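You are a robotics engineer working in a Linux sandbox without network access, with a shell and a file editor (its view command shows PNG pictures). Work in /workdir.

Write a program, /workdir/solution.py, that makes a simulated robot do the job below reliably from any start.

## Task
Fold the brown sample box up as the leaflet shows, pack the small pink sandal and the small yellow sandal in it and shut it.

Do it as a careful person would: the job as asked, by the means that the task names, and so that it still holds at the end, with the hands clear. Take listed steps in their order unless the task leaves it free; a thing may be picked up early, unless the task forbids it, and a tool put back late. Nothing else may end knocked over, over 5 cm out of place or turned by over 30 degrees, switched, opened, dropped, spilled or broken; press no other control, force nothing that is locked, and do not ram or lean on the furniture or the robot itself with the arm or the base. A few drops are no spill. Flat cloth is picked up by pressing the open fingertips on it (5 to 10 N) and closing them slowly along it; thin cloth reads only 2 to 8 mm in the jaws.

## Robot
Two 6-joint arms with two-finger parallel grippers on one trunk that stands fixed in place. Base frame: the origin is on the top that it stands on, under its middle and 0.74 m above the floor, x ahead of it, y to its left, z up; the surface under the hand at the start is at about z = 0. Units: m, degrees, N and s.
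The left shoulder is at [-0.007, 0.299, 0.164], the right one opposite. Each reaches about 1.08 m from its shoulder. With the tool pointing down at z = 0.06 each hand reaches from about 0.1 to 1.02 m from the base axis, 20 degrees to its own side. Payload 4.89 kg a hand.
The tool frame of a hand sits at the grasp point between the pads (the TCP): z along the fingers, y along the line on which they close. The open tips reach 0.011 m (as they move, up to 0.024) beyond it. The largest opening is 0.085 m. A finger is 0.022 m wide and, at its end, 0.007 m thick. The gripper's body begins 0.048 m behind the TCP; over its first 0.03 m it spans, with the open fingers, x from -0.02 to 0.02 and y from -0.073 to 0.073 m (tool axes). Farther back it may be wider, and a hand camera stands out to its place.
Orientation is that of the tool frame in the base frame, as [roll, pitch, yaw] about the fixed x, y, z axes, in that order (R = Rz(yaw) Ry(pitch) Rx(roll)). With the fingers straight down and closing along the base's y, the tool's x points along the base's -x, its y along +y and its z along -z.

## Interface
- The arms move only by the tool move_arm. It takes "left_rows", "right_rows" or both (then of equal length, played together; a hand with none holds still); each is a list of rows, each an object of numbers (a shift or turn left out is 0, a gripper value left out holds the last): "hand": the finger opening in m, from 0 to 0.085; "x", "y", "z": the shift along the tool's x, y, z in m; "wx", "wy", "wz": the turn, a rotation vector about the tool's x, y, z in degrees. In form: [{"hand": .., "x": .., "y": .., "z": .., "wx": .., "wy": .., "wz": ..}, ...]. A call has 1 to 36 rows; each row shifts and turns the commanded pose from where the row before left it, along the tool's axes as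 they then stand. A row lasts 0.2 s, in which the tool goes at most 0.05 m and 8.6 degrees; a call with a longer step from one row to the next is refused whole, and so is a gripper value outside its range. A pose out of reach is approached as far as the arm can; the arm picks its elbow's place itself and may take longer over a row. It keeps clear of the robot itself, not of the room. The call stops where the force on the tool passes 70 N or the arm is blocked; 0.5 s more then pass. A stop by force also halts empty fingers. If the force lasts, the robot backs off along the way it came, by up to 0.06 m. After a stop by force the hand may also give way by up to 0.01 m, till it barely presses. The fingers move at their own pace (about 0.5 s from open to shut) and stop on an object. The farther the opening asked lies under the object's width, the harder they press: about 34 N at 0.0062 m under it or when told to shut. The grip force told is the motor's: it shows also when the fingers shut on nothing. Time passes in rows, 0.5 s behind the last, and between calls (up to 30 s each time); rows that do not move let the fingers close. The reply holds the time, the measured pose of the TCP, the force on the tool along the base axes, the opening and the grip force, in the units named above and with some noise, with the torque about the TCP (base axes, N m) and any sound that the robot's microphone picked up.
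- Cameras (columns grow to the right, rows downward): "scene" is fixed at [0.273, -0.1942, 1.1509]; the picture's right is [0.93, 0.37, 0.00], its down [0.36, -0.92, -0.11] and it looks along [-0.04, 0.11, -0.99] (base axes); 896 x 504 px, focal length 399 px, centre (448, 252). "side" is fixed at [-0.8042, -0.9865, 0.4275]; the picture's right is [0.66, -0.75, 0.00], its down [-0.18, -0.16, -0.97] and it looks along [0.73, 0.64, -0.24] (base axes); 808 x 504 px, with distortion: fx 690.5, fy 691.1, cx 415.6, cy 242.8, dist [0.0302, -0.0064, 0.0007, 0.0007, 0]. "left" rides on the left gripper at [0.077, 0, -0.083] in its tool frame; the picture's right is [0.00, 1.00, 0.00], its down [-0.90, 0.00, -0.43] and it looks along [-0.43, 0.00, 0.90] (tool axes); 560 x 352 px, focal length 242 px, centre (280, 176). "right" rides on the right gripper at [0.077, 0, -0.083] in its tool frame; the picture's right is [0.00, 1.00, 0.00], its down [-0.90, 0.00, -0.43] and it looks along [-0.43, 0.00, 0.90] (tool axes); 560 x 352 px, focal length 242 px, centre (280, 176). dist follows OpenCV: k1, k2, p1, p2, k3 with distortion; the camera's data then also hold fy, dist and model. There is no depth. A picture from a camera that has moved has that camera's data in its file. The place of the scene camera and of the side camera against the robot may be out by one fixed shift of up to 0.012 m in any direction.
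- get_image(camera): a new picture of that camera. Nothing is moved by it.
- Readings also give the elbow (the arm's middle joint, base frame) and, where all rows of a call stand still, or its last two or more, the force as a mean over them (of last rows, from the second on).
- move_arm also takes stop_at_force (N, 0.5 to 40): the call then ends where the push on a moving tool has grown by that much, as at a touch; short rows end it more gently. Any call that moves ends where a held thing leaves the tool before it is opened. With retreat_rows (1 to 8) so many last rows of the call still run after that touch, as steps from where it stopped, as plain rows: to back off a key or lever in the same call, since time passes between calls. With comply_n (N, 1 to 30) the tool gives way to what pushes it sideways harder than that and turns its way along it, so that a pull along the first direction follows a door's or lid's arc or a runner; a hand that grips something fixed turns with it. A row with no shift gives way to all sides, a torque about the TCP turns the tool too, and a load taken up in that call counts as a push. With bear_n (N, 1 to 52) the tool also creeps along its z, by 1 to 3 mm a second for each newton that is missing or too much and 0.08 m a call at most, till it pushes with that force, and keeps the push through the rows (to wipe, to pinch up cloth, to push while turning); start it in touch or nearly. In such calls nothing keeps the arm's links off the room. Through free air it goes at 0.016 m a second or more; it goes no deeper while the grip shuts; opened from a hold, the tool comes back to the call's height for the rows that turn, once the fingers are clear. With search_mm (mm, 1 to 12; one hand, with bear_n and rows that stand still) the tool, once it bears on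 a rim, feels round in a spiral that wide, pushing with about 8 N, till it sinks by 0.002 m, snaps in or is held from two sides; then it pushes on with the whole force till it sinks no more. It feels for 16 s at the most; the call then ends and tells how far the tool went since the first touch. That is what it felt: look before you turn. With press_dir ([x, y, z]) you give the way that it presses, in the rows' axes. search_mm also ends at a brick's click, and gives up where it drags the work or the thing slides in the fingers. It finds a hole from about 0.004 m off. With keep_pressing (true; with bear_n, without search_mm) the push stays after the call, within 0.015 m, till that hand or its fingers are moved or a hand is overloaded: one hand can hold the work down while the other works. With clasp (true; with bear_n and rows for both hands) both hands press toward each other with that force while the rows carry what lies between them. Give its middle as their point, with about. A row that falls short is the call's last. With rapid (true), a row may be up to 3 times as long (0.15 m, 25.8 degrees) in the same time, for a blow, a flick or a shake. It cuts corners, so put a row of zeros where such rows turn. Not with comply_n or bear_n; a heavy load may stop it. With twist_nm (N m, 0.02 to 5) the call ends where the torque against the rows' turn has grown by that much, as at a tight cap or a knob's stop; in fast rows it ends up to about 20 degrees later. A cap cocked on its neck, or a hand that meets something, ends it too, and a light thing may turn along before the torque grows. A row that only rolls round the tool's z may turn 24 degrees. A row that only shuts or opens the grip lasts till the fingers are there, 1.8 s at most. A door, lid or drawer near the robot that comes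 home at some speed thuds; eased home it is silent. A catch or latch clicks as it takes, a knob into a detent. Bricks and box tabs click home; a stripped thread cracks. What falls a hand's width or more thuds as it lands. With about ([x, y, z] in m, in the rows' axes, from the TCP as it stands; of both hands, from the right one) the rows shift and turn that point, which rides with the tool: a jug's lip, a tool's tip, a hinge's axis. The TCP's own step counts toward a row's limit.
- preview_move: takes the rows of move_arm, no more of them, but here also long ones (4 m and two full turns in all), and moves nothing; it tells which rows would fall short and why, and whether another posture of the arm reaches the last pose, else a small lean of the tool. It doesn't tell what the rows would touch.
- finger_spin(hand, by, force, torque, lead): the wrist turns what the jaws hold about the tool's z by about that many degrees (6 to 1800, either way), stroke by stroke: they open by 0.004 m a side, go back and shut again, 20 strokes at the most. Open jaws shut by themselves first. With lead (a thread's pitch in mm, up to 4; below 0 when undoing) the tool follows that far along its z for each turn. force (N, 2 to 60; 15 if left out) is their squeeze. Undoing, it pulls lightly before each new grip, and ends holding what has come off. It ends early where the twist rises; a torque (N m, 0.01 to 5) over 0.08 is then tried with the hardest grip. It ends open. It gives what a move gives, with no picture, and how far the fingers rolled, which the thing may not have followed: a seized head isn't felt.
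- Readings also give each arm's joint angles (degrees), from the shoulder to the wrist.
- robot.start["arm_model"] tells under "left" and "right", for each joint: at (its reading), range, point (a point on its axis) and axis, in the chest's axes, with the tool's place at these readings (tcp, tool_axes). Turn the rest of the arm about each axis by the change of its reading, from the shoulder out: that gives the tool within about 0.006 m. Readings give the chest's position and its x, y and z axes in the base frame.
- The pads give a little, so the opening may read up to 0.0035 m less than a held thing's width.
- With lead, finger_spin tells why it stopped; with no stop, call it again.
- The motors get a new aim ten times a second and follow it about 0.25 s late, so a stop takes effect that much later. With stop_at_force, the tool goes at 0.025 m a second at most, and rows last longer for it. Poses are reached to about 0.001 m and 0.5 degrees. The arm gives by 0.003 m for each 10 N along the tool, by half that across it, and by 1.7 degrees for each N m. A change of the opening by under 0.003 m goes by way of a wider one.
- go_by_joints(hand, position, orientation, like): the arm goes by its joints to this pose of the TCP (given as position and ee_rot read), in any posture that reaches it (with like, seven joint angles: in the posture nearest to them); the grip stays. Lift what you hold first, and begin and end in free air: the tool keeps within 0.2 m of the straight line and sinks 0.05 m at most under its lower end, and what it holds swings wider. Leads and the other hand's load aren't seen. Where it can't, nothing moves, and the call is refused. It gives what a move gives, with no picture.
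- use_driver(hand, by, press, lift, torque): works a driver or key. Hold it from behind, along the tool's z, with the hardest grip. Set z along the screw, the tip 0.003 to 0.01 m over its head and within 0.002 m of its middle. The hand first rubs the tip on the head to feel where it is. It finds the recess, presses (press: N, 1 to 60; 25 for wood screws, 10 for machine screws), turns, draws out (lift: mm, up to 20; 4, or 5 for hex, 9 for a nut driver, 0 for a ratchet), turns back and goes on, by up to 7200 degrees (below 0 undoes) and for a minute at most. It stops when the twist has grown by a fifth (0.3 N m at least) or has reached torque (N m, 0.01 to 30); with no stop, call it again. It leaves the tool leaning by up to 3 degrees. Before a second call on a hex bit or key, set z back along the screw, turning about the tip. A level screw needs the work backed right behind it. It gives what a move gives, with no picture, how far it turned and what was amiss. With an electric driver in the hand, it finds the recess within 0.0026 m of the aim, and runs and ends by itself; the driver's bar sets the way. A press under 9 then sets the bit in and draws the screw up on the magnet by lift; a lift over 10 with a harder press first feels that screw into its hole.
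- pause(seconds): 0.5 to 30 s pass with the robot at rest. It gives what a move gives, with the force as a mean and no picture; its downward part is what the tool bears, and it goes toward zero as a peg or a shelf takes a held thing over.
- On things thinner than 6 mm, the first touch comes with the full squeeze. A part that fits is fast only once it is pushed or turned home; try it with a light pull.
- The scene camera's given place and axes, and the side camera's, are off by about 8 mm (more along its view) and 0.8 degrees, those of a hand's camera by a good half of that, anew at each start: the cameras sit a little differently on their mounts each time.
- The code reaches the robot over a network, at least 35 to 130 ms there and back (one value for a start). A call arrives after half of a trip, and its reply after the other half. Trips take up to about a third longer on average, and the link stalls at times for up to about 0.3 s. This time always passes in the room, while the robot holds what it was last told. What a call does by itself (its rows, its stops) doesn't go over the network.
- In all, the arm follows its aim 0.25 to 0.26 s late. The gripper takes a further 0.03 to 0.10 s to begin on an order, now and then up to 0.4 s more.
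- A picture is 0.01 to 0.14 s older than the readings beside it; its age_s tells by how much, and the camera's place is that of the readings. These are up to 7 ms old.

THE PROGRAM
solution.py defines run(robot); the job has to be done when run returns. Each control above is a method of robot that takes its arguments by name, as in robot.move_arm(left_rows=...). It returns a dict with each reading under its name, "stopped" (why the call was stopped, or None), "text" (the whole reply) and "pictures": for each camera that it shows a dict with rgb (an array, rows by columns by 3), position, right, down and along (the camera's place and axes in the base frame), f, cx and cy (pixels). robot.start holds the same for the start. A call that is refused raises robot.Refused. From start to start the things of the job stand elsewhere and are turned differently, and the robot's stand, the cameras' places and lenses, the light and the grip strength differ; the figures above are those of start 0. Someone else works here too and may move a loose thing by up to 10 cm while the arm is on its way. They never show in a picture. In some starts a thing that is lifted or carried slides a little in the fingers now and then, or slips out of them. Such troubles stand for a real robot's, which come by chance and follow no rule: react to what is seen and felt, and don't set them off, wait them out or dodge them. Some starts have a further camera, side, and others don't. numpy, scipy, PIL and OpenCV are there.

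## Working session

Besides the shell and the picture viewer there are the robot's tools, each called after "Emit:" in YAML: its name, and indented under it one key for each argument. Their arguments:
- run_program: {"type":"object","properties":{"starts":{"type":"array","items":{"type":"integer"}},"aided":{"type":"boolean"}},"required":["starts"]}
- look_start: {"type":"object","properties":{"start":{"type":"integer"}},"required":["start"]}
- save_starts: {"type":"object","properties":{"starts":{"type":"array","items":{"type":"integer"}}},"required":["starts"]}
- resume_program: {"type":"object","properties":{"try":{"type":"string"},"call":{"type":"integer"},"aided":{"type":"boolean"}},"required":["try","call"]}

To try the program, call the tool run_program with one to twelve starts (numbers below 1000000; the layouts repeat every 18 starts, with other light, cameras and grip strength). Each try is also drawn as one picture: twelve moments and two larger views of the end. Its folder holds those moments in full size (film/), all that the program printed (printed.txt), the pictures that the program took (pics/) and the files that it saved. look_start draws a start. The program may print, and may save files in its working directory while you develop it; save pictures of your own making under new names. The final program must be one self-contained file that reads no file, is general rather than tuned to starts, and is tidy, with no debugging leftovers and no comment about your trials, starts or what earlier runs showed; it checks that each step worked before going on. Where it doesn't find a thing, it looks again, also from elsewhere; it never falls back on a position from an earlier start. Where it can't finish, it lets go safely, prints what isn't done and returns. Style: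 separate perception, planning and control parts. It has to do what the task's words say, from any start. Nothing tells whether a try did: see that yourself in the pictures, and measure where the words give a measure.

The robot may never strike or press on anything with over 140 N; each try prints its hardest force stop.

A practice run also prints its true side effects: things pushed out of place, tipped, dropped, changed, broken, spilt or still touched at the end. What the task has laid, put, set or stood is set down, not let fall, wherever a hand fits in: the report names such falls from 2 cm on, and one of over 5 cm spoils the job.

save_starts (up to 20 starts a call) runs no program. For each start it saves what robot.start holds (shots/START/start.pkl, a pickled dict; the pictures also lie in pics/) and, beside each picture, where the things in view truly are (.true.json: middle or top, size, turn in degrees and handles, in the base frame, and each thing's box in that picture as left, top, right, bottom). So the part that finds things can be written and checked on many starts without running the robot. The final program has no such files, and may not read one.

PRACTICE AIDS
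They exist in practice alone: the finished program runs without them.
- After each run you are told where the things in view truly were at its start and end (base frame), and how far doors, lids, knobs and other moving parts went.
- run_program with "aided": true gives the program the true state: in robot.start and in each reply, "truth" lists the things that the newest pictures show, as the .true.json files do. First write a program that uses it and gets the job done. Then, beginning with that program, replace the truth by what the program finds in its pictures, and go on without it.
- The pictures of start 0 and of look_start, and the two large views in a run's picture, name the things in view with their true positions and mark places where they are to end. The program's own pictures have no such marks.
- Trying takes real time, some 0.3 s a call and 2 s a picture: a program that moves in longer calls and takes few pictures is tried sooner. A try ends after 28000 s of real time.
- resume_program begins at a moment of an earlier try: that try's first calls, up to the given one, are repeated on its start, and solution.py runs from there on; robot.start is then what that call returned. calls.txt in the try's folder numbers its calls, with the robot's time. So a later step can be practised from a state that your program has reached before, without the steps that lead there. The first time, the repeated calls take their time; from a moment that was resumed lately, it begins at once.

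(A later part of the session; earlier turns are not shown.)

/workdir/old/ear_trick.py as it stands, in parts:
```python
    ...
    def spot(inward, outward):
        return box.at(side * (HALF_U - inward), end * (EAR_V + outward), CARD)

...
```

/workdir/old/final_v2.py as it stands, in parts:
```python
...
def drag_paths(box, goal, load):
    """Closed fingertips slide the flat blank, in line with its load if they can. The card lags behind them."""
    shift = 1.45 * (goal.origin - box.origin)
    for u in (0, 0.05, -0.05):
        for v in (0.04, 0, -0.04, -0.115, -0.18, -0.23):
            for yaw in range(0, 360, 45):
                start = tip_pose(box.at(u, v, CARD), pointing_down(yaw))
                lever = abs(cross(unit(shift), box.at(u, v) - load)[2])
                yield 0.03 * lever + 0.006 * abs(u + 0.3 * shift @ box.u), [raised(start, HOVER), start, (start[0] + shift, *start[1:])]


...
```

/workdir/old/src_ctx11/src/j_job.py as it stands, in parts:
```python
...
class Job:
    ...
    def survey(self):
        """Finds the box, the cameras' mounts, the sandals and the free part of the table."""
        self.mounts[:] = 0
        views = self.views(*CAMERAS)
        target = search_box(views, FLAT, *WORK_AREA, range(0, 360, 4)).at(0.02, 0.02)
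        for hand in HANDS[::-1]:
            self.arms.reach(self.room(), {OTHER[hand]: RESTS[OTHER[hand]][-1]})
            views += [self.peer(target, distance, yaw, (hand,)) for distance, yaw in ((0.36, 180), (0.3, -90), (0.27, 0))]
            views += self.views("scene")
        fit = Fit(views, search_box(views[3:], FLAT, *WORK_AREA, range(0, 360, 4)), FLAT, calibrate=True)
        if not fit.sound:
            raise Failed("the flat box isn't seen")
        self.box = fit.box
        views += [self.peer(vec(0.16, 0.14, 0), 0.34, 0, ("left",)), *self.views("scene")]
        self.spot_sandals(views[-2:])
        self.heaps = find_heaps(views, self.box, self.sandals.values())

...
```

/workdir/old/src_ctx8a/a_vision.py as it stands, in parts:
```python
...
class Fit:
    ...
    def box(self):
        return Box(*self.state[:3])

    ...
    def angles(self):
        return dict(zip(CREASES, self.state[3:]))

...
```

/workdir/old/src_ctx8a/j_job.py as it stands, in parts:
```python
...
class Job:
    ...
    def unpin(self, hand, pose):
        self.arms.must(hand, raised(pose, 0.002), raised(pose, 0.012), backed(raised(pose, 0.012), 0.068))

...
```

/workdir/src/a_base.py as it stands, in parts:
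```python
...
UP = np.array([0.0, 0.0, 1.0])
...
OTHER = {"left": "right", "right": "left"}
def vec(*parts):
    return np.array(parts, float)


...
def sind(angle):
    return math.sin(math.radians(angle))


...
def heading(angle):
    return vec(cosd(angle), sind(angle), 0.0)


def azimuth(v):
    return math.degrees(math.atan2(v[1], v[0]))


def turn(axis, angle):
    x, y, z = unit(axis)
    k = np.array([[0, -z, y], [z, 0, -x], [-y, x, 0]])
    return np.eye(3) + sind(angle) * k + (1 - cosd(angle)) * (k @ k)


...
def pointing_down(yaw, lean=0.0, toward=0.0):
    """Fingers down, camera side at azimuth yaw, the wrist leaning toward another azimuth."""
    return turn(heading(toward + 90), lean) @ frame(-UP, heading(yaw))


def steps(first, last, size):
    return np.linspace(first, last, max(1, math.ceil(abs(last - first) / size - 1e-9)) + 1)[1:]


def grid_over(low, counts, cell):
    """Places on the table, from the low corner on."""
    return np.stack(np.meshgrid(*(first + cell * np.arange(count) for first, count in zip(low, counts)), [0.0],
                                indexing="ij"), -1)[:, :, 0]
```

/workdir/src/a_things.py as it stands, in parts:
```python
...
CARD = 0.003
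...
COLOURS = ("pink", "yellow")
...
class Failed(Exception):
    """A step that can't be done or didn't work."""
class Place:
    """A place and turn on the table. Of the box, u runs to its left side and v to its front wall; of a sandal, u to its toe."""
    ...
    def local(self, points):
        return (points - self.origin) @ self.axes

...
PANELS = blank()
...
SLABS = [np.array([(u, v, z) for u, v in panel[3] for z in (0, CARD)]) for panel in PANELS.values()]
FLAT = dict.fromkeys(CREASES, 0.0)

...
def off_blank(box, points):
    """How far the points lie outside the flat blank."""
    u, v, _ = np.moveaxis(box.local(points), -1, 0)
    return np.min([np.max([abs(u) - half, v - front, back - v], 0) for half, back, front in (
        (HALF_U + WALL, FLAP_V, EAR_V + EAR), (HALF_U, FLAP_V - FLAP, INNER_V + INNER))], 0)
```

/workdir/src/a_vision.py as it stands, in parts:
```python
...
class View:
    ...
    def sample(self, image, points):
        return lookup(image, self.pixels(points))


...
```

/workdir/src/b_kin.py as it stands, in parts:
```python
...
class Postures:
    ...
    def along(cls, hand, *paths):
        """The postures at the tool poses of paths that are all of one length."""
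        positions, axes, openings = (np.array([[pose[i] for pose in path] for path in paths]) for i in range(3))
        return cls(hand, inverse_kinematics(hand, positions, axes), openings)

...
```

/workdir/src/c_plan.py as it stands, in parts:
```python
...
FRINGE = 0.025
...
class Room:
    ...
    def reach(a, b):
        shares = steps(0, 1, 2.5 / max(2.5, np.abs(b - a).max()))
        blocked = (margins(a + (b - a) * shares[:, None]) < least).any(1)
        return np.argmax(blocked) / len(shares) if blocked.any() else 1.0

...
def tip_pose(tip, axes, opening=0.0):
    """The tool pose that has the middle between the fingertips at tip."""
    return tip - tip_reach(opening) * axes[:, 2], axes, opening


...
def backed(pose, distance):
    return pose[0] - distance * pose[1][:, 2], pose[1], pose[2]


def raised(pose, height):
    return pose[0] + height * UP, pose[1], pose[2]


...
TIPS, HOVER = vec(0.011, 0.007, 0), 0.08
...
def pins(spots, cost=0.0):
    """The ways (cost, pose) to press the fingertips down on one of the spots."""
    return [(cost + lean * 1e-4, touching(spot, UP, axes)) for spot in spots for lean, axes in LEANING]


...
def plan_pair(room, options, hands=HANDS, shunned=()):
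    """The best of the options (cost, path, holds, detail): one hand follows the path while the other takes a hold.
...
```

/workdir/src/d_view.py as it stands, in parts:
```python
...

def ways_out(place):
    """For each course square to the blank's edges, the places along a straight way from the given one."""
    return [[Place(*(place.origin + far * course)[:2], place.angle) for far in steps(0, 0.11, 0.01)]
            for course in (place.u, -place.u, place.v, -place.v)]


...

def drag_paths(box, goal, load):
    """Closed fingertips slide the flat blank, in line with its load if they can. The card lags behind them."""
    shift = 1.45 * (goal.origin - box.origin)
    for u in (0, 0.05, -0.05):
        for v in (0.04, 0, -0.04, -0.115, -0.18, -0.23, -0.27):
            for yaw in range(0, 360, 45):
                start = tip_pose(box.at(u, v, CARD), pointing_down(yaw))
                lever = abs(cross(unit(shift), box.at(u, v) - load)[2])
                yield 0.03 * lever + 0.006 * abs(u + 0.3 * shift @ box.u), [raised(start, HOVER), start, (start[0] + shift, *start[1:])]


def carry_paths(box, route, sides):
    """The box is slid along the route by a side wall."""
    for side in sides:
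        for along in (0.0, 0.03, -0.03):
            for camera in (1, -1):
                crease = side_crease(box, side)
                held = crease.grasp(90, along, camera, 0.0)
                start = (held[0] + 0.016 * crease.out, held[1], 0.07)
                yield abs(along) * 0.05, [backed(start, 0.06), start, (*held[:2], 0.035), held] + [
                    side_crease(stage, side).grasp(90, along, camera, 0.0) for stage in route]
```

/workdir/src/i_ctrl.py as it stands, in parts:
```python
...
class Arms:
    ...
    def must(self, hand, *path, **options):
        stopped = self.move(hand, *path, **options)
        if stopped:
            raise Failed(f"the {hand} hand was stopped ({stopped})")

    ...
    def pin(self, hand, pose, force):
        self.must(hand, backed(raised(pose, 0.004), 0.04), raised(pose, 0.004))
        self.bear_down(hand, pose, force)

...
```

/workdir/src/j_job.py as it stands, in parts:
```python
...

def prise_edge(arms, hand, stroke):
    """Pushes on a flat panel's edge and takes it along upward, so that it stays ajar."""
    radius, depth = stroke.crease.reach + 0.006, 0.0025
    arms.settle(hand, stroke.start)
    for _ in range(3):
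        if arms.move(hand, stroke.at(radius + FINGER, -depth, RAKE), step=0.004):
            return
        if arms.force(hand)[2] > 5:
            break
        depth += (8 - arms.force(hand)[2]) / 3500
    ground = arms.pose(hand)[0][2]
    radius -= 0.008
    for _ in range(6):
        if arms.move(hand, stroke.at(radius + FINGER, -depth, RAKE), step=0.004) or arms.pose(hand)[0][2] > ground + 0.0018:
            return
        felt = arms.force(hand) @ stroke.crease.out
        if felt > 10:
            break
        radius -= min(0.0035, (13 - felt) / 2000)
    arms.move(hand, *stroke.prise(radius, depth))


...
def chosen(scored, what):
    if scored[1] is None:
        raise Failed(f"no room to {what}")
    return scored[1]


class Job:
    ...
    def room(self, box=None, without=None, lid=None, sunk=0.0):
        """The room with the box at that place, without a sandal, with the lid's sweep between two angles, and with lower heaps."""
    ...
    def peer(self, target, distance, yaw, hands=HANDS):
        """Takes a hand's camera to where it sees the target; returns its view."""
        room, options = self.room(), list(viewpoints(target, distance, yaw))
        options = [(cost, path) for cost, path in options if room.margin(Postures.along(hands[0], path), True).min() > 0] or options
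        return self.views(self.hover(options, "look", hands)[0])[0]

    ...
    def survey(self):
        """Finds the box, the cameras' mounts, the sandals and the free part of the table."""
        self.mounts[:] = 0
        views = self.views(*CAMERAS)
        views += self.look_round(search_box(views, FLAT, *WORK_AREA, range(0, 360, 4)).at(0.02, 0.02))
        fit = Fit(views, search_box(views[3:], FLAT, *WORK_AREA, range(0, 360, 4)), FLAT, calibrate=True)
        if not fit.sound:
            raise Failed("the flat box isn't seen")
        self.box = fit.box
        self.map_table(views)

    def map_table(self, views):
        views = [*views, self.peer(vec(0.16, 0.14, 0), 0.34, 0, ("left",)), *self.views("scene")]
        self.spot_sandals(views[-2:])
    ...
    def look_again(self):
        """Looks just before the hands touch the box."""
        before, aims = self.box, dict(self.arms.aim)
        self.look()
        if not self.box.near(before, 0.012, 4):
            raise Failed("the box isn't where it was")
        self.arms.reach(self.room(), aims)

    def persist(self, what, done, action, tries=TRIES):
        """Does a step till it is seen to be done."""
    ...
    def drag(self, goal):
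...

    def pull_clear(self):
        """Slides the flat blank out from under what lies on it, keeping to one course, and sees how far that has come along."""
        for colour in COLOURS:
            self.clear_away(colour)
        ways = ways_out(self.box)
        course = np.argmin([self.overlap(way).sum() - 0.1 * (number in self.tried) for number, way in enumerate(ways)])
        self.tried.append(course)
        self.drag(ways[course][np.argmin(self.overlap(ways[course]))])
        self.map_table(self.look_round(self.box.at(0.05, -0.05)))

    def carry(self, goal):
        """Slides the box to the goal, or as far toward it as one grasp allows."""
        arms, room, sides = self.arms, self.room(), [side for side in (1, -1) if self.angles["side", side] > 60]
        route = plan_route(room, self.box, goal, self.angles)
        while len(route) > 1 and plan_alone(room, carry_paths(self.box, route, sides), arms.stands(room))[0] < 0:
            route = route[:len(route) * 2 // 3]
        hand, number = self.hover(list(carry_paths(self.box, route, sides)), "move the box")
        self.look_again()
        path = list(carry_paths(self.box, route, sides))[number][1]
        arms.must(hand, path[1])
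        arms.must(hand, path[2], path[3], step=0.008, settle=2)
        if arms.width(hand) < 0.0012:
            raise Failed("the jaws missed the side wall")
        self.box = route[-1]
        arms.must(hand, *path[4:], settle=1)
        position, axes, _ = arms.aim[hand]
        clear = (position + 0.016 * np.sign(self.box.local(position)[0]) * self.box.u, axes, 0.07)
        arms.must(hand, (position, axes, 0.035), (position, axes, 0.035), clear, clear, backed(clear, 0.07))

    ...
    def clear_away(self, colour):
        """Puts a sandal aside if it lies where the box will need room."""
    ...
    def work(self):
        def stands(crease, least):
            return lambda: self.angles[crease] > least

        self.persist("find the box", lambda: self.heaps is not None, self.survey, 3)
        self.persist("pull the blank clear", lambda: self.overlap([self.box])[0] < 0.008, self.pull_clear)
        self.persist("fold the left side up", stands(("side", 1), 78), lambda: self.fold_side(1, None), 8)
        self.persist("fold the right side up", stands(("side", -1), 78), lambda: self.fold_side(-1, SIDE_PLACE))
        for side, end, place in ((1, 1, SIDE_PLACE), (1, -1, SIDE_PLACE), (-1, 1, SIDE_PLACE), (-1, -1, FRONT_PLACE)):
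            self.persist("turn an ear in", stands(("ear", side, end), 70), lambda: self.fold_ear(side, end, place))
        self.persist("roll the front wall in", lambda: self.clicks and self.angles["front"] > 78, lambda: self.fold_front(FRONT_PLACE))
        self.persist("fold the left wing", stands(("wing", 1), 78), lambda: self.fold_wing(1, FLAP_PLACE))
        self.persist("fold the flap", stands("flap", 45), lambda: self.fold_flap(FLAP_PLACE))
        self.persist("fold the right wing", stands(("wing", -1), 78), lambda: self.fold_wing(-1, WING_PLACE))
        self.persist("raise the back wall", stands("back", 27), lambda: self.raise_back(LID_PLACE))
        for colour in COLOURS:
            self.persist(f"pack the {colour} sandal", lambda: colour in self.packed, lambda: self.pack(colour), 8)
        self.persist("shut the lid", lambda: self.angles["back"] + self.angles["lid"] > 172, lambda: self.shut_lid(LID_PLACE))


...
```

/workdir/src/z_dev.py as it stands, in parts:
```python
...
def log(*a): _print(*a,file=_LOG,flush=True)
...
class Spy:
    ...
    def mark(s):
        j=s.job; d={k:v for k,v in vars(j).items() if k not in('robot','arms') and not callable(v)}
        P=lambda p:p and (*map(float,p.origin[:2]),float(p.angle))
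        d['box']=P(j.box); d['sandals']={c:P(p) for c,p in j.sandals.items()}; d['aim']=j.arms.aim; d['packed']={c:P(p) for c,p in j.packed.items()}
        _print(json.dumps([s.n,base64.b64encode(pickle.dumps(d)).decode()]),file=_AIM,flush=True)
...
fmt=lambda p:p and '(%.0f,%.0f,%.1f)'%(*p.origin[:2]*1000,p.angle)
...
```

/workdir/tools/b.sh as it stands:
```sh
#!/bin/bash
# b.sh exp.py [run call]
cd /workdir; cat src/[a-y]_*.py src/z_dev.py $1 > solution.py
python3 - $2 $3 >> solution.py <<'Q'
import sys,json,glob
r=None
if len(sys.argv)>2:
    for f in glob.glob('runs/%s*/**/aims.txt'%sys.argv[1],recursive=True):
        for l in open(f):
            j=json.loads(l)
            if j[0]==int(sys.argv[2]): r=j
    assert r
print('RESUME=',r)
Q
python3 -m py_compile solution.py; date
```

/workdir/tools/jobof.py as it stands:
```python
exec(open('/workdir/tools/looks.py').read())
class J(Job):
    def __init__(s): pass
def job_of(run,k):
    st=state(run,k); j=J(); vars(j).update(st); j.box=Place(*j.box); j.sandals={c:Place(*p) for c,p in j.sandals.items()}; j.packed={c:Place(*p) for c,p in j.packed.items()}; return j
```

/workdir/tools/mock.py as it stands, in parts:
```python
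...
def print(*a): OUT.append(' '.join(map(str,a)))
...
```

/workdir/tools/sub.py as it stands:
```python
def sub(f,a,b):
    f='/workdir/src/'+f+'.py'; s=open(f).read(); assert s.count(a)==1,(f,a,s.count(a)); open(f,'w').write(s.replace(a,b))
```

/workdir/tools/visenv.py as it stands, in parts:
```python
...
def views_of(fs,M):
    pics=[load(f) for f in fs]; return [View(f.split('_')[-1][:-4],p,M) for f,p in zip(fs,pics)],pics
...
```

```bash
cd /workdir && for s in 6 24 42 60 78 96 114; do r=runs/100_start$s; echo $r; grep -E "DRAG|shirt=|passed its|PRINT| drag . [0-9][0-9]" $r/log.txt | sed -E "s/'name': 'grey t-shirt', //; s/ (l|r)[a-z]+=[-0-9]+//g" | cut -c1-125 | head -14; done
```

```text
runs/100_start6
 #4 reach l 12 [299 301 300] F [0 0 1] w0.0 [ 142 -188] 88  shirt=430,-20 
DRAG (142,-188,88.1) -> (139,-278,88.1) overlap [ 0.083 -0.   ]
 #43 drag l 29 [ -37 -232   27] F [ 2 -1  2] w0.2 [-25  -3] -2  shirt=430,-24 SLOW60 stopped in row 10 (left hand): the force
DRAG (142,-213,86.4) -> (138,-283,86.4) overlap [0.061 0.01 ]
 #75 drag l 23 [   0 -232   27] F [1 1 1] w0.2 [-33  -1] -1  shirt=428,-38 SLOW43 stopped in row 13 (left hand): the force on
DRAG (142,-247,85.0) -> (136,-317,85.0) overlap [0.06  0.009]
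 #107 drag l 23 [ -48 -234   27] F [ 7  0 13] w0.2 [-63  -5] -2  shirt=424,-60 SLOW36
 #108 drag l 5 [  20 -231  139] F [ 0  0 -1] w0.2 [10 -4] -1  shirt=424,-58 
DRAG (139,-308,84.5) -> (136,-338,84.5) overlap [0.034 0.011]
 #139 drag l 11 [ -44 -181   27] F [ 4  0 14] w0.2 [-34  -3] -1  
DRAG (138,-342,82.9) -> (118,-339,82.9) overlap [ 0.015 -0.   ]
DRAG (119,-340,83.0) -> (169,-290,83.0) overlap [-0.     0.046]
 #204 drag l 23 [ 130 -243   27] F [-5  4 16] w0.2 [ 62 -56] 1  shirt=426,-52 
DRAG (182,-286,84.1) -> (169,-290,83.0) overlap [0.054 0.046]
runs/100_start24
 #4 reach l 11 [300 299 302] F [-1  0  0] w0.0 [ 142 -188] 88  shirt=430,-20 
DRAG (142,-187,88.2) -> (138,-287,88.2) overlap [ 0.091 -0.   ]
 #44 drag l 31 [-146 -229   27] F [ 6  1 12] w0.1 [-91  -6] -3  shirt=424,-42 SLOW121
 #45 drag l 5 [ -47 -227  141] F [ 0 -1  0] w0.1 [11 -5] -3  shirt=424,-40 SLOW15
DRAG (144,-275,85.4) -> (143,-285,85.4) overlap [0.022 0.018]
DRAG (145,-286,85.2) -> (75,-281,85.2) overlap [ 0.036 -0.   ]
 #108 drag l 23 [ 47 -18  27] F [ 0 -6 13] w0.1 [-12  75] 6   
DRAG (69,-291,90.5) -> (144,-291,90.5) overlap [0.001 0.037]
 #140 drag l 24 [  -1 -287   26] F [ 2  5 14] w0.1 [ -9 -82] 0   
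DRAG (150,-299,91.2) -> (144,-291,90.5) overlap [0.038 0.037]
 #153 drag l 5 [  55 -267  137] F [ 0  0 -1] w0.1 [-2 -1] 1  shirt=424,-38 
 #175 unpin r 4 [ -18 -113   94] F [0 0 0] w0.0 [ 0 -1] 0  shirt=424,-40 
END #209 t396 17:24:35 shirt=424,-40
runs/100_start42
 #4 reach l 12 [299 301 300] F [ 1  1 -2] w0.0 [ 142 -188] 88  shirt=430,-20 
DRAG (142,-186,88.3) -> (139,-276,88.3) overlap [ 0.086 -0.   ]
 #43 drag l 29 [-129 -233   27] F [ 6  0 14] w0.1 [-83  -7] -4  shirt=428,-44 SLOW133
DRAG (144,-269,84.0) -> (137,-339,84.0) overlap [0.028 0.011]
 #75 drag l 23 [ -51 -179   27] F [ 4  0 12] w0.1 [-80  -1] -4  shirt=428,-42 
DRAG (136,-347,80.4) -> (97,-340,80.4) overlap [ 0.017 -0.   ]
 #107 drag l 14 [  -2 -219   27] F [ 0 -5 15] w0.1 [-3 42] 0   
DRAG (93,-343,80.5) -> (93,-243,80.5) overlap [-0.     0.018]
 #140 drag l 31 [ 141 -208   27] F [-4  1 13] w0.1 [86 11] 4   
DRAG (95,-255,85.6) -> (93,-243,80.5) overlap [0.027 0.018]
END #208 t389 17:24:17 shirt=428,-42
runs/100_start60
 #4 reach l 10 [300 300 301] F [0 0 0] w0.1 [ 142 -188] 88  shirt=430,-20 
DRAG (142,-188,88.1) -> (138,-278,88.1) overlap [0.088 0.003]
 #43 drag l 29 [ -17 -230   27] F [-1  0  3] w0.2 [-8 -1] -1  SLOW39 stopped in row 5 (left hand): the force on the tool pass
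DRAG (142,-196,86.9) -> (137,-276,86.9) overlap [0.066 0.01 ]
 #75 drag l 26 [ -65 -230   26] F [ 6  0 14] w0.2 [-78  -2] -3  shirt=424,-46 SLOW77
DRAG (138,-273,84.2) -> (133,-322,84.2) overlap [0.042 0.008]
 #107 drag l 17 [ -73 -230   27] F [ 6 -1 13] w0.2 [-43  -5] 0  shirt=418,-64 SLOW26
 #108 drag l 5 [ -23 -229  140] F [0 0 1] w0.2 [ 9 -4] 1  shirt=416,-64 
DRAG (137,-314,84.7) -> (127,-424,84.7) overlap [0.024 0.011]
 #139 drag r 32 [-109 -272   27] F [ 8  1 12] w0.1 [-84  -7] -5   SLOW51
 #154 reach l 18 [ 126 -102  255] F [-1  0  0] w0.2 [ 2 -2] 0  shirt=404,-98 
DRAG (133,-399,80.9) -> (64,-388,80.9) overlap [ 0.019 -0.   ]
 #171 drag l 23 [  47 -167   27] F [ 0 -5 14] w0.2 [-10  89] 1  
DRAG (46,-391,82.5) -> (-54,-366,82.5) overlap [-0. -0.]
runs/100_start78
 #4 reach l 12 [299 300 298] F [0 0 0] w0.0 [ 142 -188] 88  shirt=430,-20 
DRAG (142,-188,88.1) -> (139,-278,88.1) overlap [0.081 0.005]
 #43 drag l 29 [  12 -180   27] F [0 1 2] w0.0 [-29   1] -1  shirt=430,-22 SLOW74 stopped in row 10 (left hand): the force on
DRAG (140,-217,87.1) -> (137,-267,87.1) overlap [0.051 0.007]
 #75 drag l 17 [ -74 -231   27] F [ 5  1 13] w0.0 [-46  -7] -2  shirt=426,-36 SLOW49
DRAG (142,-263,85.6) -> (139,-312,85.6) overlap [0.045 0.012]
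 #107 drag l 17 [ -72 -230   27] F [ 4 -2 13] w0.0 [-43  -4] -1  shirt=424,-50 SLOW27
 #108 drag l 5 [ -23 -227  141] F [ 1 -1  0] w0.0 [10 -4] 0  shirt=424,-48 
DRAG (142,-304,85.9) -> (140,-323,85.9) overlap [0.029 0.014]
DRAG (142,-322,85.0) -> (102,-319,85.0) overlap [ 0.015 -0.   ]
 #171 drag l 14 [   1 -172   26] F [ 1 -7 14] w0.0 [-2 37] 0   
DRAG (103,-321,85.0) -> (153,-296,85.0) overlap [-0.     0.033]
 #203 drag l 19 [  91 -181   26] F [-2  5 12] w0.0 [ 29 -55] -1   
DRAG (162,-297,84.2) -> (153,-296,85.0) overlap [0.034 0.033]
runs/100_start96
 #4 reach l 11 [302 301 301] F [-1 -1  0] w0.0 [ 142 -188] 88  shirt=430,-20 
DRAG (143,-188,87.9) -> (140,-278,87.9) overlap [0.082 0.001]
 #43 drag l 29 [  10 -181   27] F [0 1 2] w0.1 [-25   2] -1  shirt=430,-24 SLOW93 stopped in row 10 (left hand): the force on
 #44 drag l 5 [ 101 -180  148] F [0 1 0] w0.1 [65  2] -1  shirt=430,-22 SLOW11
DRAG (141,-213,86.6) -> (137,-273,86.6) overlap [0.071 0.013]
 #75 drag l 20 [ -36 -233   26] F [ 7  2 15] w0.1 [-53  -2] -3  shirt=428,-36 SLOW50
DRAG (141,-265,84.7) -> (131,-365,84.7) overlap [0.028 0.015]
 #107 drag l 31 [ -95 -230   27] F [ 5  1 13] w0.1 [-85  -4] -1  shirt=416,-80 SLOW51
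 #108 drag l 5 [   4 -229  139] F [0 0 1] w0.1 [18 -3] 0  shirt=416,-78 
DRAG (136,-347,84.8) -> (57,-340,84.8) overlap [ 0.022 -0.   ]
 #140 drag l 26 [  46 -156   26] F [-1 -7 14] w0.1 [-11 101] 2  shirt=416,-76 
DRAG (36,-348,86.8) -> (-39,-373,86.8) overlap [-0. -0.]
PRINT Trouble with the step 'fold the left side up': no room to slide the blank
DRAG (35,-349,86.8) -> (-40,-374,86.8) overlap [-0. -0.]
runs/100_start114
 #4 reach l 10 [300 299 300] F [0 0 0] w0.1 [ 142 -188] 88  shirt=430,-20 
DRAG (141,-187,88.1) -> (138,-267,88.1) overlap [0.084 0.005]
 #44 drag l 26 [-115 -230   26] F [ 6  1 14] w0.0 [-70  -5] -4  shirt=428,-36 SLOW107
PRINT Trouble with the step 'pull the blank clear': the left hand was stopped (out of reach)
PRINT Trouble with the step 'pull the blank clear': the jaws missed the pink sandal or lost it
DRAG (141,-258,84.7) -> (137,-298,84.7) overlap [0.045 0.012]
 #102 drag l 14 [ -57 -232   27] F [ 6  0 13] w0.0 [-33  -5] -1  shirt=424,-44 SLOW21
DRAG (142,-288,84.9) -> (140,-308,84.9) overlap [0.031 0.016]
END #158 t280 17:22:32 shirt=424,-44
```

```bash
cd /workdir && sed -n 1,105p src/a_vision.py; sed -n '/^def find_heaps/,$p' src/a_vision.py; tail -3 runs/100_start114/log.txt | cut -c1-400; grep -B4 "out of reach" runs/100_start114/log.txt runs/099_start60/log.txt | cut -c1-260
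```

```text
# ----------------------------------------------------------------------------------------------
# Perception
# ----------------------------------------------------------------------------------------------

CAMERAS = ("scene", "left", "right")
MOUNT_DOUBT = np.array([(0.008, 0.008, 0.016, 0.8, 0.8, 0.8, 0.3), *[(0.004, 0.004, 0.009, 0.4, 0.4, 0.4, 0.3)] * 2])
WORK_AREA, TABLE_EDGE = (vec(-0.06, -0.45), vec(0.42, 0.38)), -0.045


def lookup(image, pixels):
    """The image's values at the pixels; zero beyond its border."""
    flat = pixels.astype(np.float32).reshape(len(pixels), -1, 2)
    return cv2.remap(image, flat, None, cv2.INTER_LINEAR).reshape(pixels.shape[:-1])


class View:
    """A picture, sorted by colour, with its camera. The mount holds that camera's shift, turn and edge bias."""

    def __init__(self, name, picture, mounts):
        self.camera, self.mounts = CAMERAS.index(name), mounts
        self.position = vec(*picture["position"])
        self.axes = frame(vec(*picture["along"]), vec(*picture["right"]))
        self.focal, self.centre = picture["f"], vec(picture["cx"], picture["cy"]) - 0.5
        rgb = cv2.GaussianBlur(np.asarray(picture["rgb"], np.float32), (0, 0), 0.8) + 4
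        self.red, self.blue = (np.log(rgb[..., i] / rgb[..., 1]) for i in (0, 2))
        self.light = rgb[..., 1]
        self.card = self.where((self.red > 0.06) & (self.red < 0.5) & (self.blue < -0.16) & (self.blue > -0.7))
        self.green = self.where((self.red < -0.13) & (self.blue < -0.02))
        self.known = self.card + self.green
        self.straps = {"pink": self.where((self.red > 0.17) & (self.blue > -0.04)),
                       "yellow": self.where((self.red > -0.05) & (self.red < 0.4) & (self.blue < -0.6))}
        self.pale = np.maximum(self.where(self.red > 0) * np.clip(4 * self.blue + 1.7, 0.1, 1), self.straps["yellow"])
        self.pale += np.log(np.maximum(self.light, 60) / np.median(self.light))

    def where(self, condition):
        return (condition & (self.light > 22)).astype(np.float32)

    def in_camera(self, points, mounts=None):
        mount = (self.mounts if mounts is None else mounts)[self.camera]
        return ((points - self.position) @ self.axes - mount[:3]) @ Rotation.from_rotvec(mount[3:6], degrees=True).as_matrix()

    def pixels(self, points, mounts=None):
        local = self.in_camera(points, mounts)
        return self.centre + self.focal * local[..., :2] / np.maximum(local[..., 2:], 0.02)

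    def sample(self, image, points):
        return lookup(image, self.pixels(points))


def outline(view, frames):
    """Points along the box's outline in the view: their panel, place in the blank, pixel and outward direction."""
    hulls, samples = [], []
    for panel, (slab, axes, origin) in enumerate(zip(SLABS, *frames)):
        corners = view.pixels(slab @ axes.T + origin)
        first = cv2.convexHull(corners.astype(np.float32), returnPoints=False).ravel()
        second = np.roll(first, -1)
        edges = corners[second] - corners[first]
        lengths = np.hypot(*edges.T) + 1e-9
        normals = edges[:, ::-1] * vec(1, -1) / lengths[:, None]
        hulls.append((normals, dots(normals, corners[first])))
        for a, b, length, normal in zip(slab[first], slab[second], lengths, normals):
            count = int(min(length / 4, np.linalg.norm(b - a) / 0.005))
            samples += [(panel, *(a + (b - a) * (i + 0.5) / count), *normal) for i in range(count)]
    samples = np.array(samples)
    panels, spots, normals = samples[:, 0].astype(int), samples[:, 1:4], samples[:, 4:]
    points = placed(frames, panels, spots)
    pixels = view.pixels(points)
    probes = pixels + vec(0, 4, -2.5)[:, None, None] * normals
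    apart = np.min([(probes @ sides.T - offsets).max(-1) for sides, offsets in hulls], 0)
    kept = (apart[0] > -0.05) & (apart[1] > 2.5) & (apart[2] < -0.5) & (view.in_camera(points)[:, 2] > 0.05)
    kept &= ((pixels > 0) & (pixels < view.light.shape[::-1])).all(1)
    return panels[kept], spots[kept], pixels[kept], normals[kept]


def placed(frames, panels, spots):
    return np.einsum("nij,nj->ni", frames[0][panels], spots) + frames[1][panels]


def card_edges(view, pixels, normals, reach):
    """How far out from each pixel the card gives way to the green ground; not a number where that isn't seen."""
    offsets = np.arange(-reach - 3, reach + 4.0)
    line = pixels[:, None] + offsets[:, None] * normals[:, None]
    red, card, green = lookup(view.red, line) + 0.05, lookup(view.card, line) > 0.7, lookup(view.green, line) > 0.7
    before, after = red[:, 3:-4], red[:, 4:-3]
    found = (before > 0) & (after <= 0) & (card[:, 1:-6] | card[:, :-7]) & (green[:, 6:-1] | green[:, 7:])
    places = np.where(found, offsets[3:-4] + before / np.maximum(before - after, 1e-6), np.inf)
    nearest = places[np.arange(len(places)), np.argmin(np.abs(places), 1)]
    return np.where(np.isfinite(nearest), nearest, np.nan)


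class Fit:
    """The box's place and crease angles that make its outline agree with the views.

    The state holds x, y, the turn and the creases' angles, and with calibrate also the cameras' mounts."""

    def __init__(self, views, box, angles, loose=(), calibrate=False):
        self.views, self.size = views, 3 + len(CREASES)
        self.state = self.expected = vec(*box.origin[:2], box.angle, *[angles[crease] for crease in CREASES])
        self.doubt = vec(0.01, 0.01, 3, *[15 if crease in loose else 4 if abs(angles[crease]) > 8 else 0.7 for crease in CREASES])
        if calibrate:
            self.state, self.doubt = np.append(self.state, views[0].mounts), np.append(self.doubt, MOUNT_DOUBT)
            self.expected = np.append(self.expected, 0 * MOUNT_DOUBT)
        self.refine(*(0.02, 0.012) * calibrate, 0.012, 0.007, 0.004, 0.003)
        self.box, self.angles = self.unpacked(self.state)
def find_heaps(views, box, sandals):
    """Domes (two ends, radius) over whatever else stands on the table ahead of the robot."""
    cell = 0.01
    grid = grid_over((0.17, -0.72), (46, 110), cell)

    def open_to(view, height):
        ground = view.position + (grid + height * UP - view.position) * view.position[2] / (view.position[2] - height)
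        known = [(off_blank(box, ground) < cell) & (view.sample(view.card, ground) > 0.5)]
        known += [(np.abs(sandal.local(ground)) < (0.08, 0.04, 1)).all(-1) for sandal in sandals]
        return np.any(known, 0) | (view.sample(view.green * (view.red > -0.6), ground) > 0.5)

    free = np.all([np.any([open_to(view, height) for view in views], 0) for height in (0.0, 0.04)], 0)
    patches, _ = ndimage.label(free)
    depth = cell * (ndimage.distance_transform_edt(patches != np.argmax(np.bincount(patches[free]))) - 0.5)
    left, domes = depth.copy(), []
    while left.max() > 0.012 and len(domes) < 60:
        spot = np.unravel_index(np.argmax(left), left.shape)
        top = min(0.6 * depth[spot], 0.15 - depth[spot])
        domes.append((grid[spot] + min(0.0, top) * UP, grid[spot] + top * UP, depth[spot]))
        left[np.linalg.norm(grid - grid[spot], axis=-1) + depth < 1.1 * depth[spot] + 0.014] = 0
    return domes

 #156 reach l 12 [448  31 247] F [0 0 0] w0.0 [ 0 -1] 0   
EXC Failed('pull the blank clear') [('run', 2050), ('main', 2064), ('work', 1947), ('p', 2057), ('persist', 2045), ('persist', 1716)]
END #158 t280 17:22:32 lf=1 llw=1 rlw=1 shirt=424,-44
runs/100_start114/log.txt-transfer -0.007 ('left', 'straps', 0, 0, 0, '(180,150,150.0)') 0.1s
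runs/100_start114/log.txt- #69 reach l 15 [418 106 149] F [-1  0  1] w66.5 [ 0 -2] 0   
runs/100_start114/log.txt-sandal pink (98,159,117.5) [55.9 -0.4 -179.5] (0.015, 0)
runs/100_start114/log.txt- #71 move_sandal l 3 [430  94  84] F [ 0  0 -1] w66.5 [ 0 -2] 0   
runs/100_start114/log.txt: #72 move_sandal l 12 [429  93  36] F [ 0 -1 -1] w66.5 [ 0 -2] 0    left hand out of reach, approached as far as the arm can: row 11 (row 11: the arm would meet the robot's body; short by 0.005 m and 0.0 degrees)
runs/100_start114/log.txt:PRINT Trouble with the step 'pull the blank clear': the left hand was stopped (out of reach)
--
runs/099_start60/log.txt- #97 raise_panel l 6 [174 -69  30] F [-0.3  0.1  0.1] w0.0 [-1 -1] 1  ls=29 
runs/099_start60/log.txt- #98 raise_panel l 14 [119 -69  63] F [ 3.1 -1.1 -0.3] w0.0 [-1 -1] 1  ls=86 
runs/099_start60/log.txt- #99 fold_over l 20 [ 70 -57  38] F [20 -7 24] w0.0 [-2 -1] 1  lbe=-79 lfe=-79 ls=162 
runs/099_start60/log.txt- #100 fold_over l 13 [153 -71 120] F [ 0 -1  0] w0.0 [-2 -1] 1  lbe=-39 lfe=-39 ls=86 
runs/099_start60/log.txt: #101 unpin r 4 [-77 -71  36] F [0 0 1] w0.0 [-1 -1] 1    right hand out of reach, approached as far as the arm can: row 2 (row 2: the arm would meet the robot's body; short by 0.005 m and 0.0 degrees)
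runs/099_start60/log.txt:PRINT Trouble with the step 'fold the left side up': the right hand was stopped (out of reach)
runs/099_start60/log.txt- #102 let_go l 2 [152 -70 151] F [ 0 -1  0] w0.0 [-1 -1] 1   
runs/099_start60/log.txt: #103 let_go r 4 [-77 -71  36] F [0 0 0] w0.0 [-1 -1] 1    right hand out of reach, approached as far as the arm can: row 1 (row 1: the arm would meet the robot's body; short by 0.009 m and 0.0 degrees)
```

```bash
cd /workdir && sed -n 1,85p src/a_base.py | grep -A6 -E "def (grid_over|steps|pointing_down|heading|azimuth)"; cat > /tmp/e.py <<'E'
exec(open('/workdir/tools/sub.py').read())
sub('d_view','''for v in (0.04, 0, -0.04, -0.115, -0.18, -0.23, -0.27):''','''for v in (0.04, 0, -0.04, -0.115, -0.18, -0.23):''')
sub('d_view','''def ways_out(place):
    """For each course square to the blank's edges, the places along a straight way from the given one."""
    return [[Place(*(place.origin + far * course)[:2], place.angle) for far in steps(0, 0.11, 0.01)]
            for course in (place.u, -place.u, place.v, -place.v)]''','''def way_out(place, course):
    """The places along a straight way that begins at the given one; the course counts from its own turn."""
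    return [Place(*(place.origin + far * heading(place.angle + course))[:2], place.angle) for far in np.linspace(0, 0.1, 11)]''')
sub('d_view','''def carry_paths(''','''def brush_strokes(box, spots, course):
    """Parted fingertips sweep over those spots of the flat blank, against its course and past its edge."""
    back, across = heading(box.angle + course), heading(box.angle + course + 90)
    middle = spots.mean(0)
    behind = (spots - middle) @ back
    start, end = middle + (behind.max() + 0.03) * back, middle + (behind.min() - 0.015) * back
    holds = [hold for far in (0.09, 0.14) for aside in (0, 0.06, -0.06, 0.12, -0.12)
             for hold in pins([start + far * back + aside * across], 0.05 * abs(aside))
             if off_blank(box, start + far * back + aside * across) < -0.02]
    for lean in (0, 15, -15):
        for yaw, opening in ((0, 0.03), (180, 0.03), (90, 0.0), (-90, 0.0)):
            axes = turn(across, lean) @ pointing_down(azimuth(back) + yaw)
            path = [tip_pose(tip + (0.001 + TIPS[0] * abs(sind(lean))) * UP, axes, opening) for tip in (start, (start + end) / 2, end)]
            yield abs(lean) * 2e-4 + 0.008 * (not opening), [raised(path[0], HOVER), *path], holds, path


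def carry_paths(''')
sub('a_things','''FLAT = dict''','''SPOTS = np.array([spot + CARD * UP for spot in grid_over((-0.155, -0.355), (32, 57), 0.01).reshape(-1, 3)
                  if any(cv2.pointPolygonTest(np.float32(panel[3]), tuple(spot[:2]), False) > 0 for panel in PANELS.values())])
FLAT = dict''')
open('/workdir/src/a_vision.py','a').write('''

def covered(views, spots):
    """Those of the spots at which no view shows the card or the ground."""
    return spots[np.max([view.sample(view.known, spots) for view in views], 0) < 0.3]
''')
s=open('/workdir/src/j_job.py').read()
a=s.index('    def pull_clear'); b=s.index('    def carry(self')
s=s[:a]+'''    def pull_clear(self, course):
        for colour in COLOURS:
            self.clear_away(colour)
        way = way_out(self.box, course)
        overlap = self.overlap(way)
        self.drag(way[np.argmax(overlap < overlap.min() + 0.004)])

    def brush_clear(self, spots, course):
        """Looks whether something still lies on those spots of the blank, and brushes it off; notes how many of them it covered."""
        spots = self.box.origin + spots @ self.box.axes.T
        spots = covered([*(self.peer(spots.mean(0), 0.3, yaw) for yaw in (90, 0)), *self.views("scene")], spots)
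        self.tried.append(len(spots))
        if len(spots) > 1:
            options = list(brush_strokes(self.box, spots, course))
            hand, number, hold = chosen(plan_pair(self.room(sunk=0.08), options), "brush the blank")
            _, (over, *_), holds, path = options[number]
            self.arms.reach(self.room(), {hand: over, OTHER[hand]: backed(holds[hold][1], HOVER)})
            self.look_again()
            brush(self.arms, hand, holds[hold][1], path)

    def free_blank(self):
        """Slides the flat blank straight out from under what lies on it, and brushes off what comes along."""
        def out():
            overlap = self.overlap(way_out(self.box, course))
            return overlap[0] < overlap.min() + 0.008

        course = min((0, 90, 180, 270), key=lambda course: self.overlap(way_out(self.box, course)).sum())
        spots = spots_under(self.box, self.heaps)
        self.persist("pull the blank clear", out, lambda: self.pull_clear(course), 8)
        if len(spots) > 9:
            self.persist("brush the blank clear", lambda: min(self.tried, default=2) < 2 or len(self.tried) > 2, lambda: self.brush_clear(spots, course))

'''+s[b:]
open('/workdir/src/j_job.py','w').write(s)
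sub('j_job','''        self.persist("pull the blank clear", lambda: self.overlap([self.box])[0] < 0.008, self.pull_clear)
''','''        self.free_blank()
''')
sub('j_job','''def prise_edge(''','''def brush(arms, hand, hold, path):
    arms.pin(OTHER[hand], hold, 20)
    arms.must(hand, raised(path[0], 0.01))
    arms.must(hand, *path, step=0.01)
    arms.must(hand, raised(path[0], 0.01), raised(path[0], HOVER), step=0.02)
    arms.unpin(OTHER[hand], hold)


def prise_edge(''')
sub('j_job','''        self.map_table(views)

    def map_table(self, views):
        views = [*views, self.peer(vec(0.16, 0.14, 0), 0.34, 0, ("left",)), *self.views("scene")]''','''        views += [self.peer(vec(0.16, 0.14, 0), 0.34, 0, ("left",)), *self.views("scene")]''')
sub('d_view','''def drag_paths(''','''def spots_under(box, heaps):
    """The spots of the flat blank that a heap may cover."""
    spots = box.origin + SPOTS @ box.axes.T
    return SPOTS[np.min([np.linalg.norm((spots - foot)[:, :2], axis=1) - radius for foot, _, radius in heaps], 0, initial=1) < FRINGE]


def drag_paths(''')
E
python3 /tmp/e.py; cat > /tmp/t.py <<'E'
exec(open('/workdir/tools/jobof.py').read())
import time
f=lambda p:'(%.0f,%.0f,%.0f)'%(*p.origin[:2]*1000,p.angle)
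for run in '100_start24 100_start42 100_start60 100_start96 097_start67'.split():
    d='/workdir/runs/'+run
    L=[json.loads(l)[0] for l in open(d+'/aims.txt')]
    fs=[x for x in sorted(glob.glob(d+'/pics/*.png')) if '/000_' not in x]
    ns=[int(l.split()[0]) for l in open(d+'/calls.txt') if 'get_image' in l]; pic=dict(zip(ns,fs))
    j0=job_of(run,1); S=spots_under(j0.box,j0.heaps); print(run,len(S),S.min(0),S.max(0))
    for k in range(2,len(L)):
        if L[k]==L[k-1] or k>7: continue
        j=job_of(run,k); j.heaps=j0.heaps
        if j.angles['side',1]>20: continue
        ff=[pic[n] for n in range(L[k]-24,L[k]+1) if n in pic][-10:]
        v,p=views_of([ff[0],ff[1],ff[3]],j.mounts)
        W=j.box.origin+S@j.box.axes.T; C=covered(v,W); l=j.box.local(C)
        print('  ',L[k],f(j.box),len(C),len(C) and (l.min(0)[:2],l.max(0)[:2]),end=' ')
        if len(C)>1:
            t=time.time(); o=list(brush_strokes(j.box,C,180)); r=plan_pair(j.room(sunk=0.08),o)
            print(round(r[0],3),r[1] and (r[1][0],r[1][1],j.box.local(o[0][2][r[1][2]][1][0])),round(time.time()-t,1),end='')
        print()
E
python3 /tmp/t.py
```

```text
def heading(angle):
    return vec(cosd(angle), sind(angle), 0.0)


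def azimuth(v):
    return math.degrees(math.atan2(v[1], v[0]))


def turn(axis, angle):
    x, y, z = unit(axis)
    k = np.array([[0, -z, y], [z, 0, -x], [-y, x, 0]])
--
def pointing_down(yaw, lean=0.0, toward=0.0):
    """Fingers down, camera side at azimuth yaw, the wrist leaning toward another azimuth."""
    return turn(heading(toward + 90), lean) @ frame(-UP, heading(yaw))


def steps(first, last, size):
    return np.linspace(first, last, max(1, math.ceil(abs(last - first) / size - 1e-9)) + 1)[1:]


def grid_over(low, counts, cell):
    """Places on the table, from the low corner on."""
    return np.stack(np.meshgrid(*(first + cell * np.arange(count) for first, count in zip(low, counts)), [0.0],
                                indexing="ij"), -1)[:, :, 0]

100_start24 108 [ 0.05 -0.35  0.  ] [ 0.14 -0.17  0.  ]
   35 (142,-187,88) 52 (array([ 0.07, -0.33]), array([ 0.15, -0.2 ])) -0.005 None 0.1
   68 (144,-275,85) 3 (array([ 0.14, -0.27]), array([ 0.14, -0.24])) 0.013 ('left', 1, array([-0.03, -0.26,  0.03])) 0.5
   100 (145,-286,85) 2 (array([ 0.07, -0.36]), array([ 0.13, -0.29])) -0.003 ('left', 3, array([-0.1 , -0.26,  0.03])) 0.2
   132 (69,-291,91) 2 (array([ 0.08, -0.36]), array([ 0.14, -0.29])) 0.017 ('left', 1, array([-0.05, -0.32,  0.03])) 0.3
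100_start42 104 [ 0.05 -0.35  0.  ] [ 0.14 -0.18  0.  ]
   35 (142,-186,88) 63 (array([ 0.06, -0.34]), array([ 0.14, -0.2 ])) -0.005 None 0.1
   67 (144,-269,84) 2 (array([ 0.15, -0.27]), array([ 0.15, -0.26])) 0.022 ('left', 1, array([-0.03, -0.27,  0.03])) 0.6
   99 (136,-347,80) 21 (array([ 0.05, -0.36]), array([ 0.08, -0.29])) -0.001 ('left', 3, array([-0.12, -0.27,  0.03])) 0.3
   132 (93,-343,81) 22 (array([ 0.05, -0.36]), array([ 0.08, -0.29])) 0.025 ('left', 1, array([-0.12, -0.27,  0.03])) 0.3
100_start60 98 [ 0.07 -0.33  0.  ] [ 0.14 -0.17  0.  ]
   35 (142,-188,88) 52 (array([ 0.06, -0.33]), array([ 0.14, -0.2 ])) -0.005 None 0.1
   67 (142,-196,87) 32 (array([ 0.09, -0.33]), array([ 0.15, -0.21])) -0.005 None 0.1
   99 (138,-273,84) 5 (array([ 0.11, -0.29]), array([ 0.14, -0.24])) 0.023 ('left', 1, array([-0.06, -0.27,  0.03])) 0.3
   131 (137,-314,85) 3 (array([ 0.14, -0.26]), array([ 0.14, -0.24])) 0.028 ('left', 1, array([-0.03, -0.26,  0.03])) 0.5
100_start96 108 [ 0.05 -0.35  0.  ] [ 0.14 -0.16  0.  ]
   35 (143,-188,88) 71 (array([ 0.05, -0.35]), array([ 0.14, -0.2 ])) -0.005 None 0.1
   67 (141,-213,87) 15 (array([ 0.08, -0.33]), array([ 0.14, -0.23])) -0.005 None 0.1
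   99 (141,-265,85) 3 (array([ 0.08, -0.33]), array([ 0.14, -0.25])) 0.015 ('left', 1, array([-0.09, -0.29,  0.03])) 0.2
   132 (136,-347,85) 3 (array([ 0.09, -0.33]), array([ 0.15, -0.26])) 0.028 ('left', 1, array([-0.08, -0.29,  0.03])) 0.4
097_start67 48 [0.08 0.08 0.  ] [0.15 0.21 0.  ]
   37 (231,-194,1) 12 (array([0.09, 0.11]), array([0.16, 0.21])) -0.005 None 0.1
   75 (191,-234,2) 0 0 
```

```bash
cd /workdir && cat > /tmp/e.py <<'E'
exec(open('/workdir/tools/sub.py').read())
sub('a_things','''grid_over((-0.155, -0.355), (32, 57), 0.01).reshape(-1, 3)
                  if any(cv2.pointPolygonTest(np.float32(panel[3]), tuple(spot[:2]), False) > 0 for''','''grid_over((-0.156, -0.356), (79, 142), 0.004).reshape(-1, 3)
                  if any(cv2.pointPolygonTest(np.float32(panel[3]), tuple(spot[:2]), True) > 0.002 for''')
sub('d_view','middle = spots.mean(0)','middle = np.median(spots, 0)')
sub('j_job','len(spots) > 9','len(spots) > 60')
E
python3 /tmp/e.py; time python3 /tmp/t.py | cut -c1-130; cat > exp/sides.py <<'E'
def main(spy,job):
    global covered
    old=job.persist
    def p(what,*a):
        if what=="turn an ear in": raise Failed('stop')
        old(what,*a)
    job.persist=p
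    od=job.drag
    def d(goal):
        log('DRAG',fmt(job.box),'->',fmt(goal),'overlap',job.overlap([job.box,goal]).round(3)); spy.mark(); od(goal)
    job.drag=d
    oc=covered
    def c(v,s):
        r=oc(v,s); l=job.box.local(r); log('COVER',len(s),len(r),len(r) and (l.min(0)[:2].round(3),l.max(0)[:2].round(3)),spy.T['grey t-shirt']['centre']); return r
    covered=c
    job.work()
E
tools/b.sh exp/sides.py
```

```text
100_start24 583 [ 0.06 -0.35  0.  ] [ 0.14 -0.17  0.  ]
   35 (142,-187,88) 275 (array([ 0.06, -0.35]), array([ 0.14, -0.2 ])) -0.005 None 0.1
   68 (144,-275,85) 9 (array([ 0.14, -0.27]), array([ 0.14, -0.25])) 0.014 ('left', 1, array([-0.03, -0.26,  0.03])) 0.4
   100 (145,-286,85) 2 (array([ 0.12, -0.29]), array([ 0.13, -0.29])) 0.022 ('left', 3, array([-0.05, -0.29,  0.03])) 0.3
   132 (69,-291,91) 1 (array([ 0.12, -0.29]), array([ 0.12, -0.29])) 
100_start42 563 [ 0.05 -0.35  0.  ] [ 0.14 -0.18  0.  ]
   35 (142,-186,88) 335 (array([ 0.06, -0.35]), array([ 0.14, -0.2 ])) -0.005 None 0.0
   67 (144,-269,84) 5 (array([ 0.14, -0.28]), array([ 0.14, -0.26])) 0.023 ('left', 1, array([-0.03, -0.28,  0.03])) 0.5
   99 (136,-347,80) 108 (array([ 0.05, -0.35]), array([ 0.08, -0.3 ])) -0.002 ('left', 3, array([-0.12, -0.27,  0.03])) 0.3
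   132 (93,-343,81) 113 (array([ 0.05, -0.35]), array([ 0.09, -0.3 ])) 0.025 ('left', 1, array([-0.11, -0.26,  0.03])) 0.3
100_start60 547 [ 0.06 -0.35  0.  ] [ 0.14 -0.17  0.  ]
   35 (142,-188,88) 277 (array([ 0.07, -0.34]), array([ 0.14, -0.2 ])) -0.005 None 0.0
   67 (142,-196,87) 151 (array([ 0.08, -0.34]), array([ 0.14, -0.21])) -0.005 None 0.1
   99 (138,-273,84) 22 (array([ 0.1, -0.3]), array([ 0.14, -0.24])) 0.023 ('left', 1, array([-0.07, -0.26,  0.03])) 0.5
   131 (137,-314,85) 7 (array([ 0.11, -0.3 ]), array([ 0.14, -0.25])) 0.028 ('left', 1, array([-0.06, -0.26,  0.03])) 0.5
100_start96 577 [ 0.05 -0.35  0.  ] [ 0.14 -0.16  0.  ]
   35 (143,-188,88) 370 (array([ 0.06, -0.35]), array([ 0.14, -0.2 ])) -0.005 None 0.1
   67 (141,-213,87) 77 (array([ 0.08, -0.34]), array([ 0.14, -0.23])) -0.005 None 0.1
   99 (141,-265,85) 9 (array([ 0.14, -0.26]), array([ 0.14, -0.2 ])) 0.017 ('left', 1, array([-0.03, -0.26,  0.03])) 0.6
   132 (136,-347,85) 3 (array([ 0.08, -0.35]), array([ 0.14, -0.26])) 0.028 ('left', 1, array([-0.09, -0.26,  0.03])) 0.5
097_start67 257 [0.08 0.07 0.  ] [0.16 0.2  0.  ]
   37 (231,-194,1) 49 (array([0.09, 0.1 ]), array([0.16, 0.2 ])) -0.005 None 0.1
   75 (191,-234,2) 0 0 
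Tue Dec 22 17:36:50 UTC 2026
real	0m6.126s
user	0m5.515s
sys	0m0.544s
```

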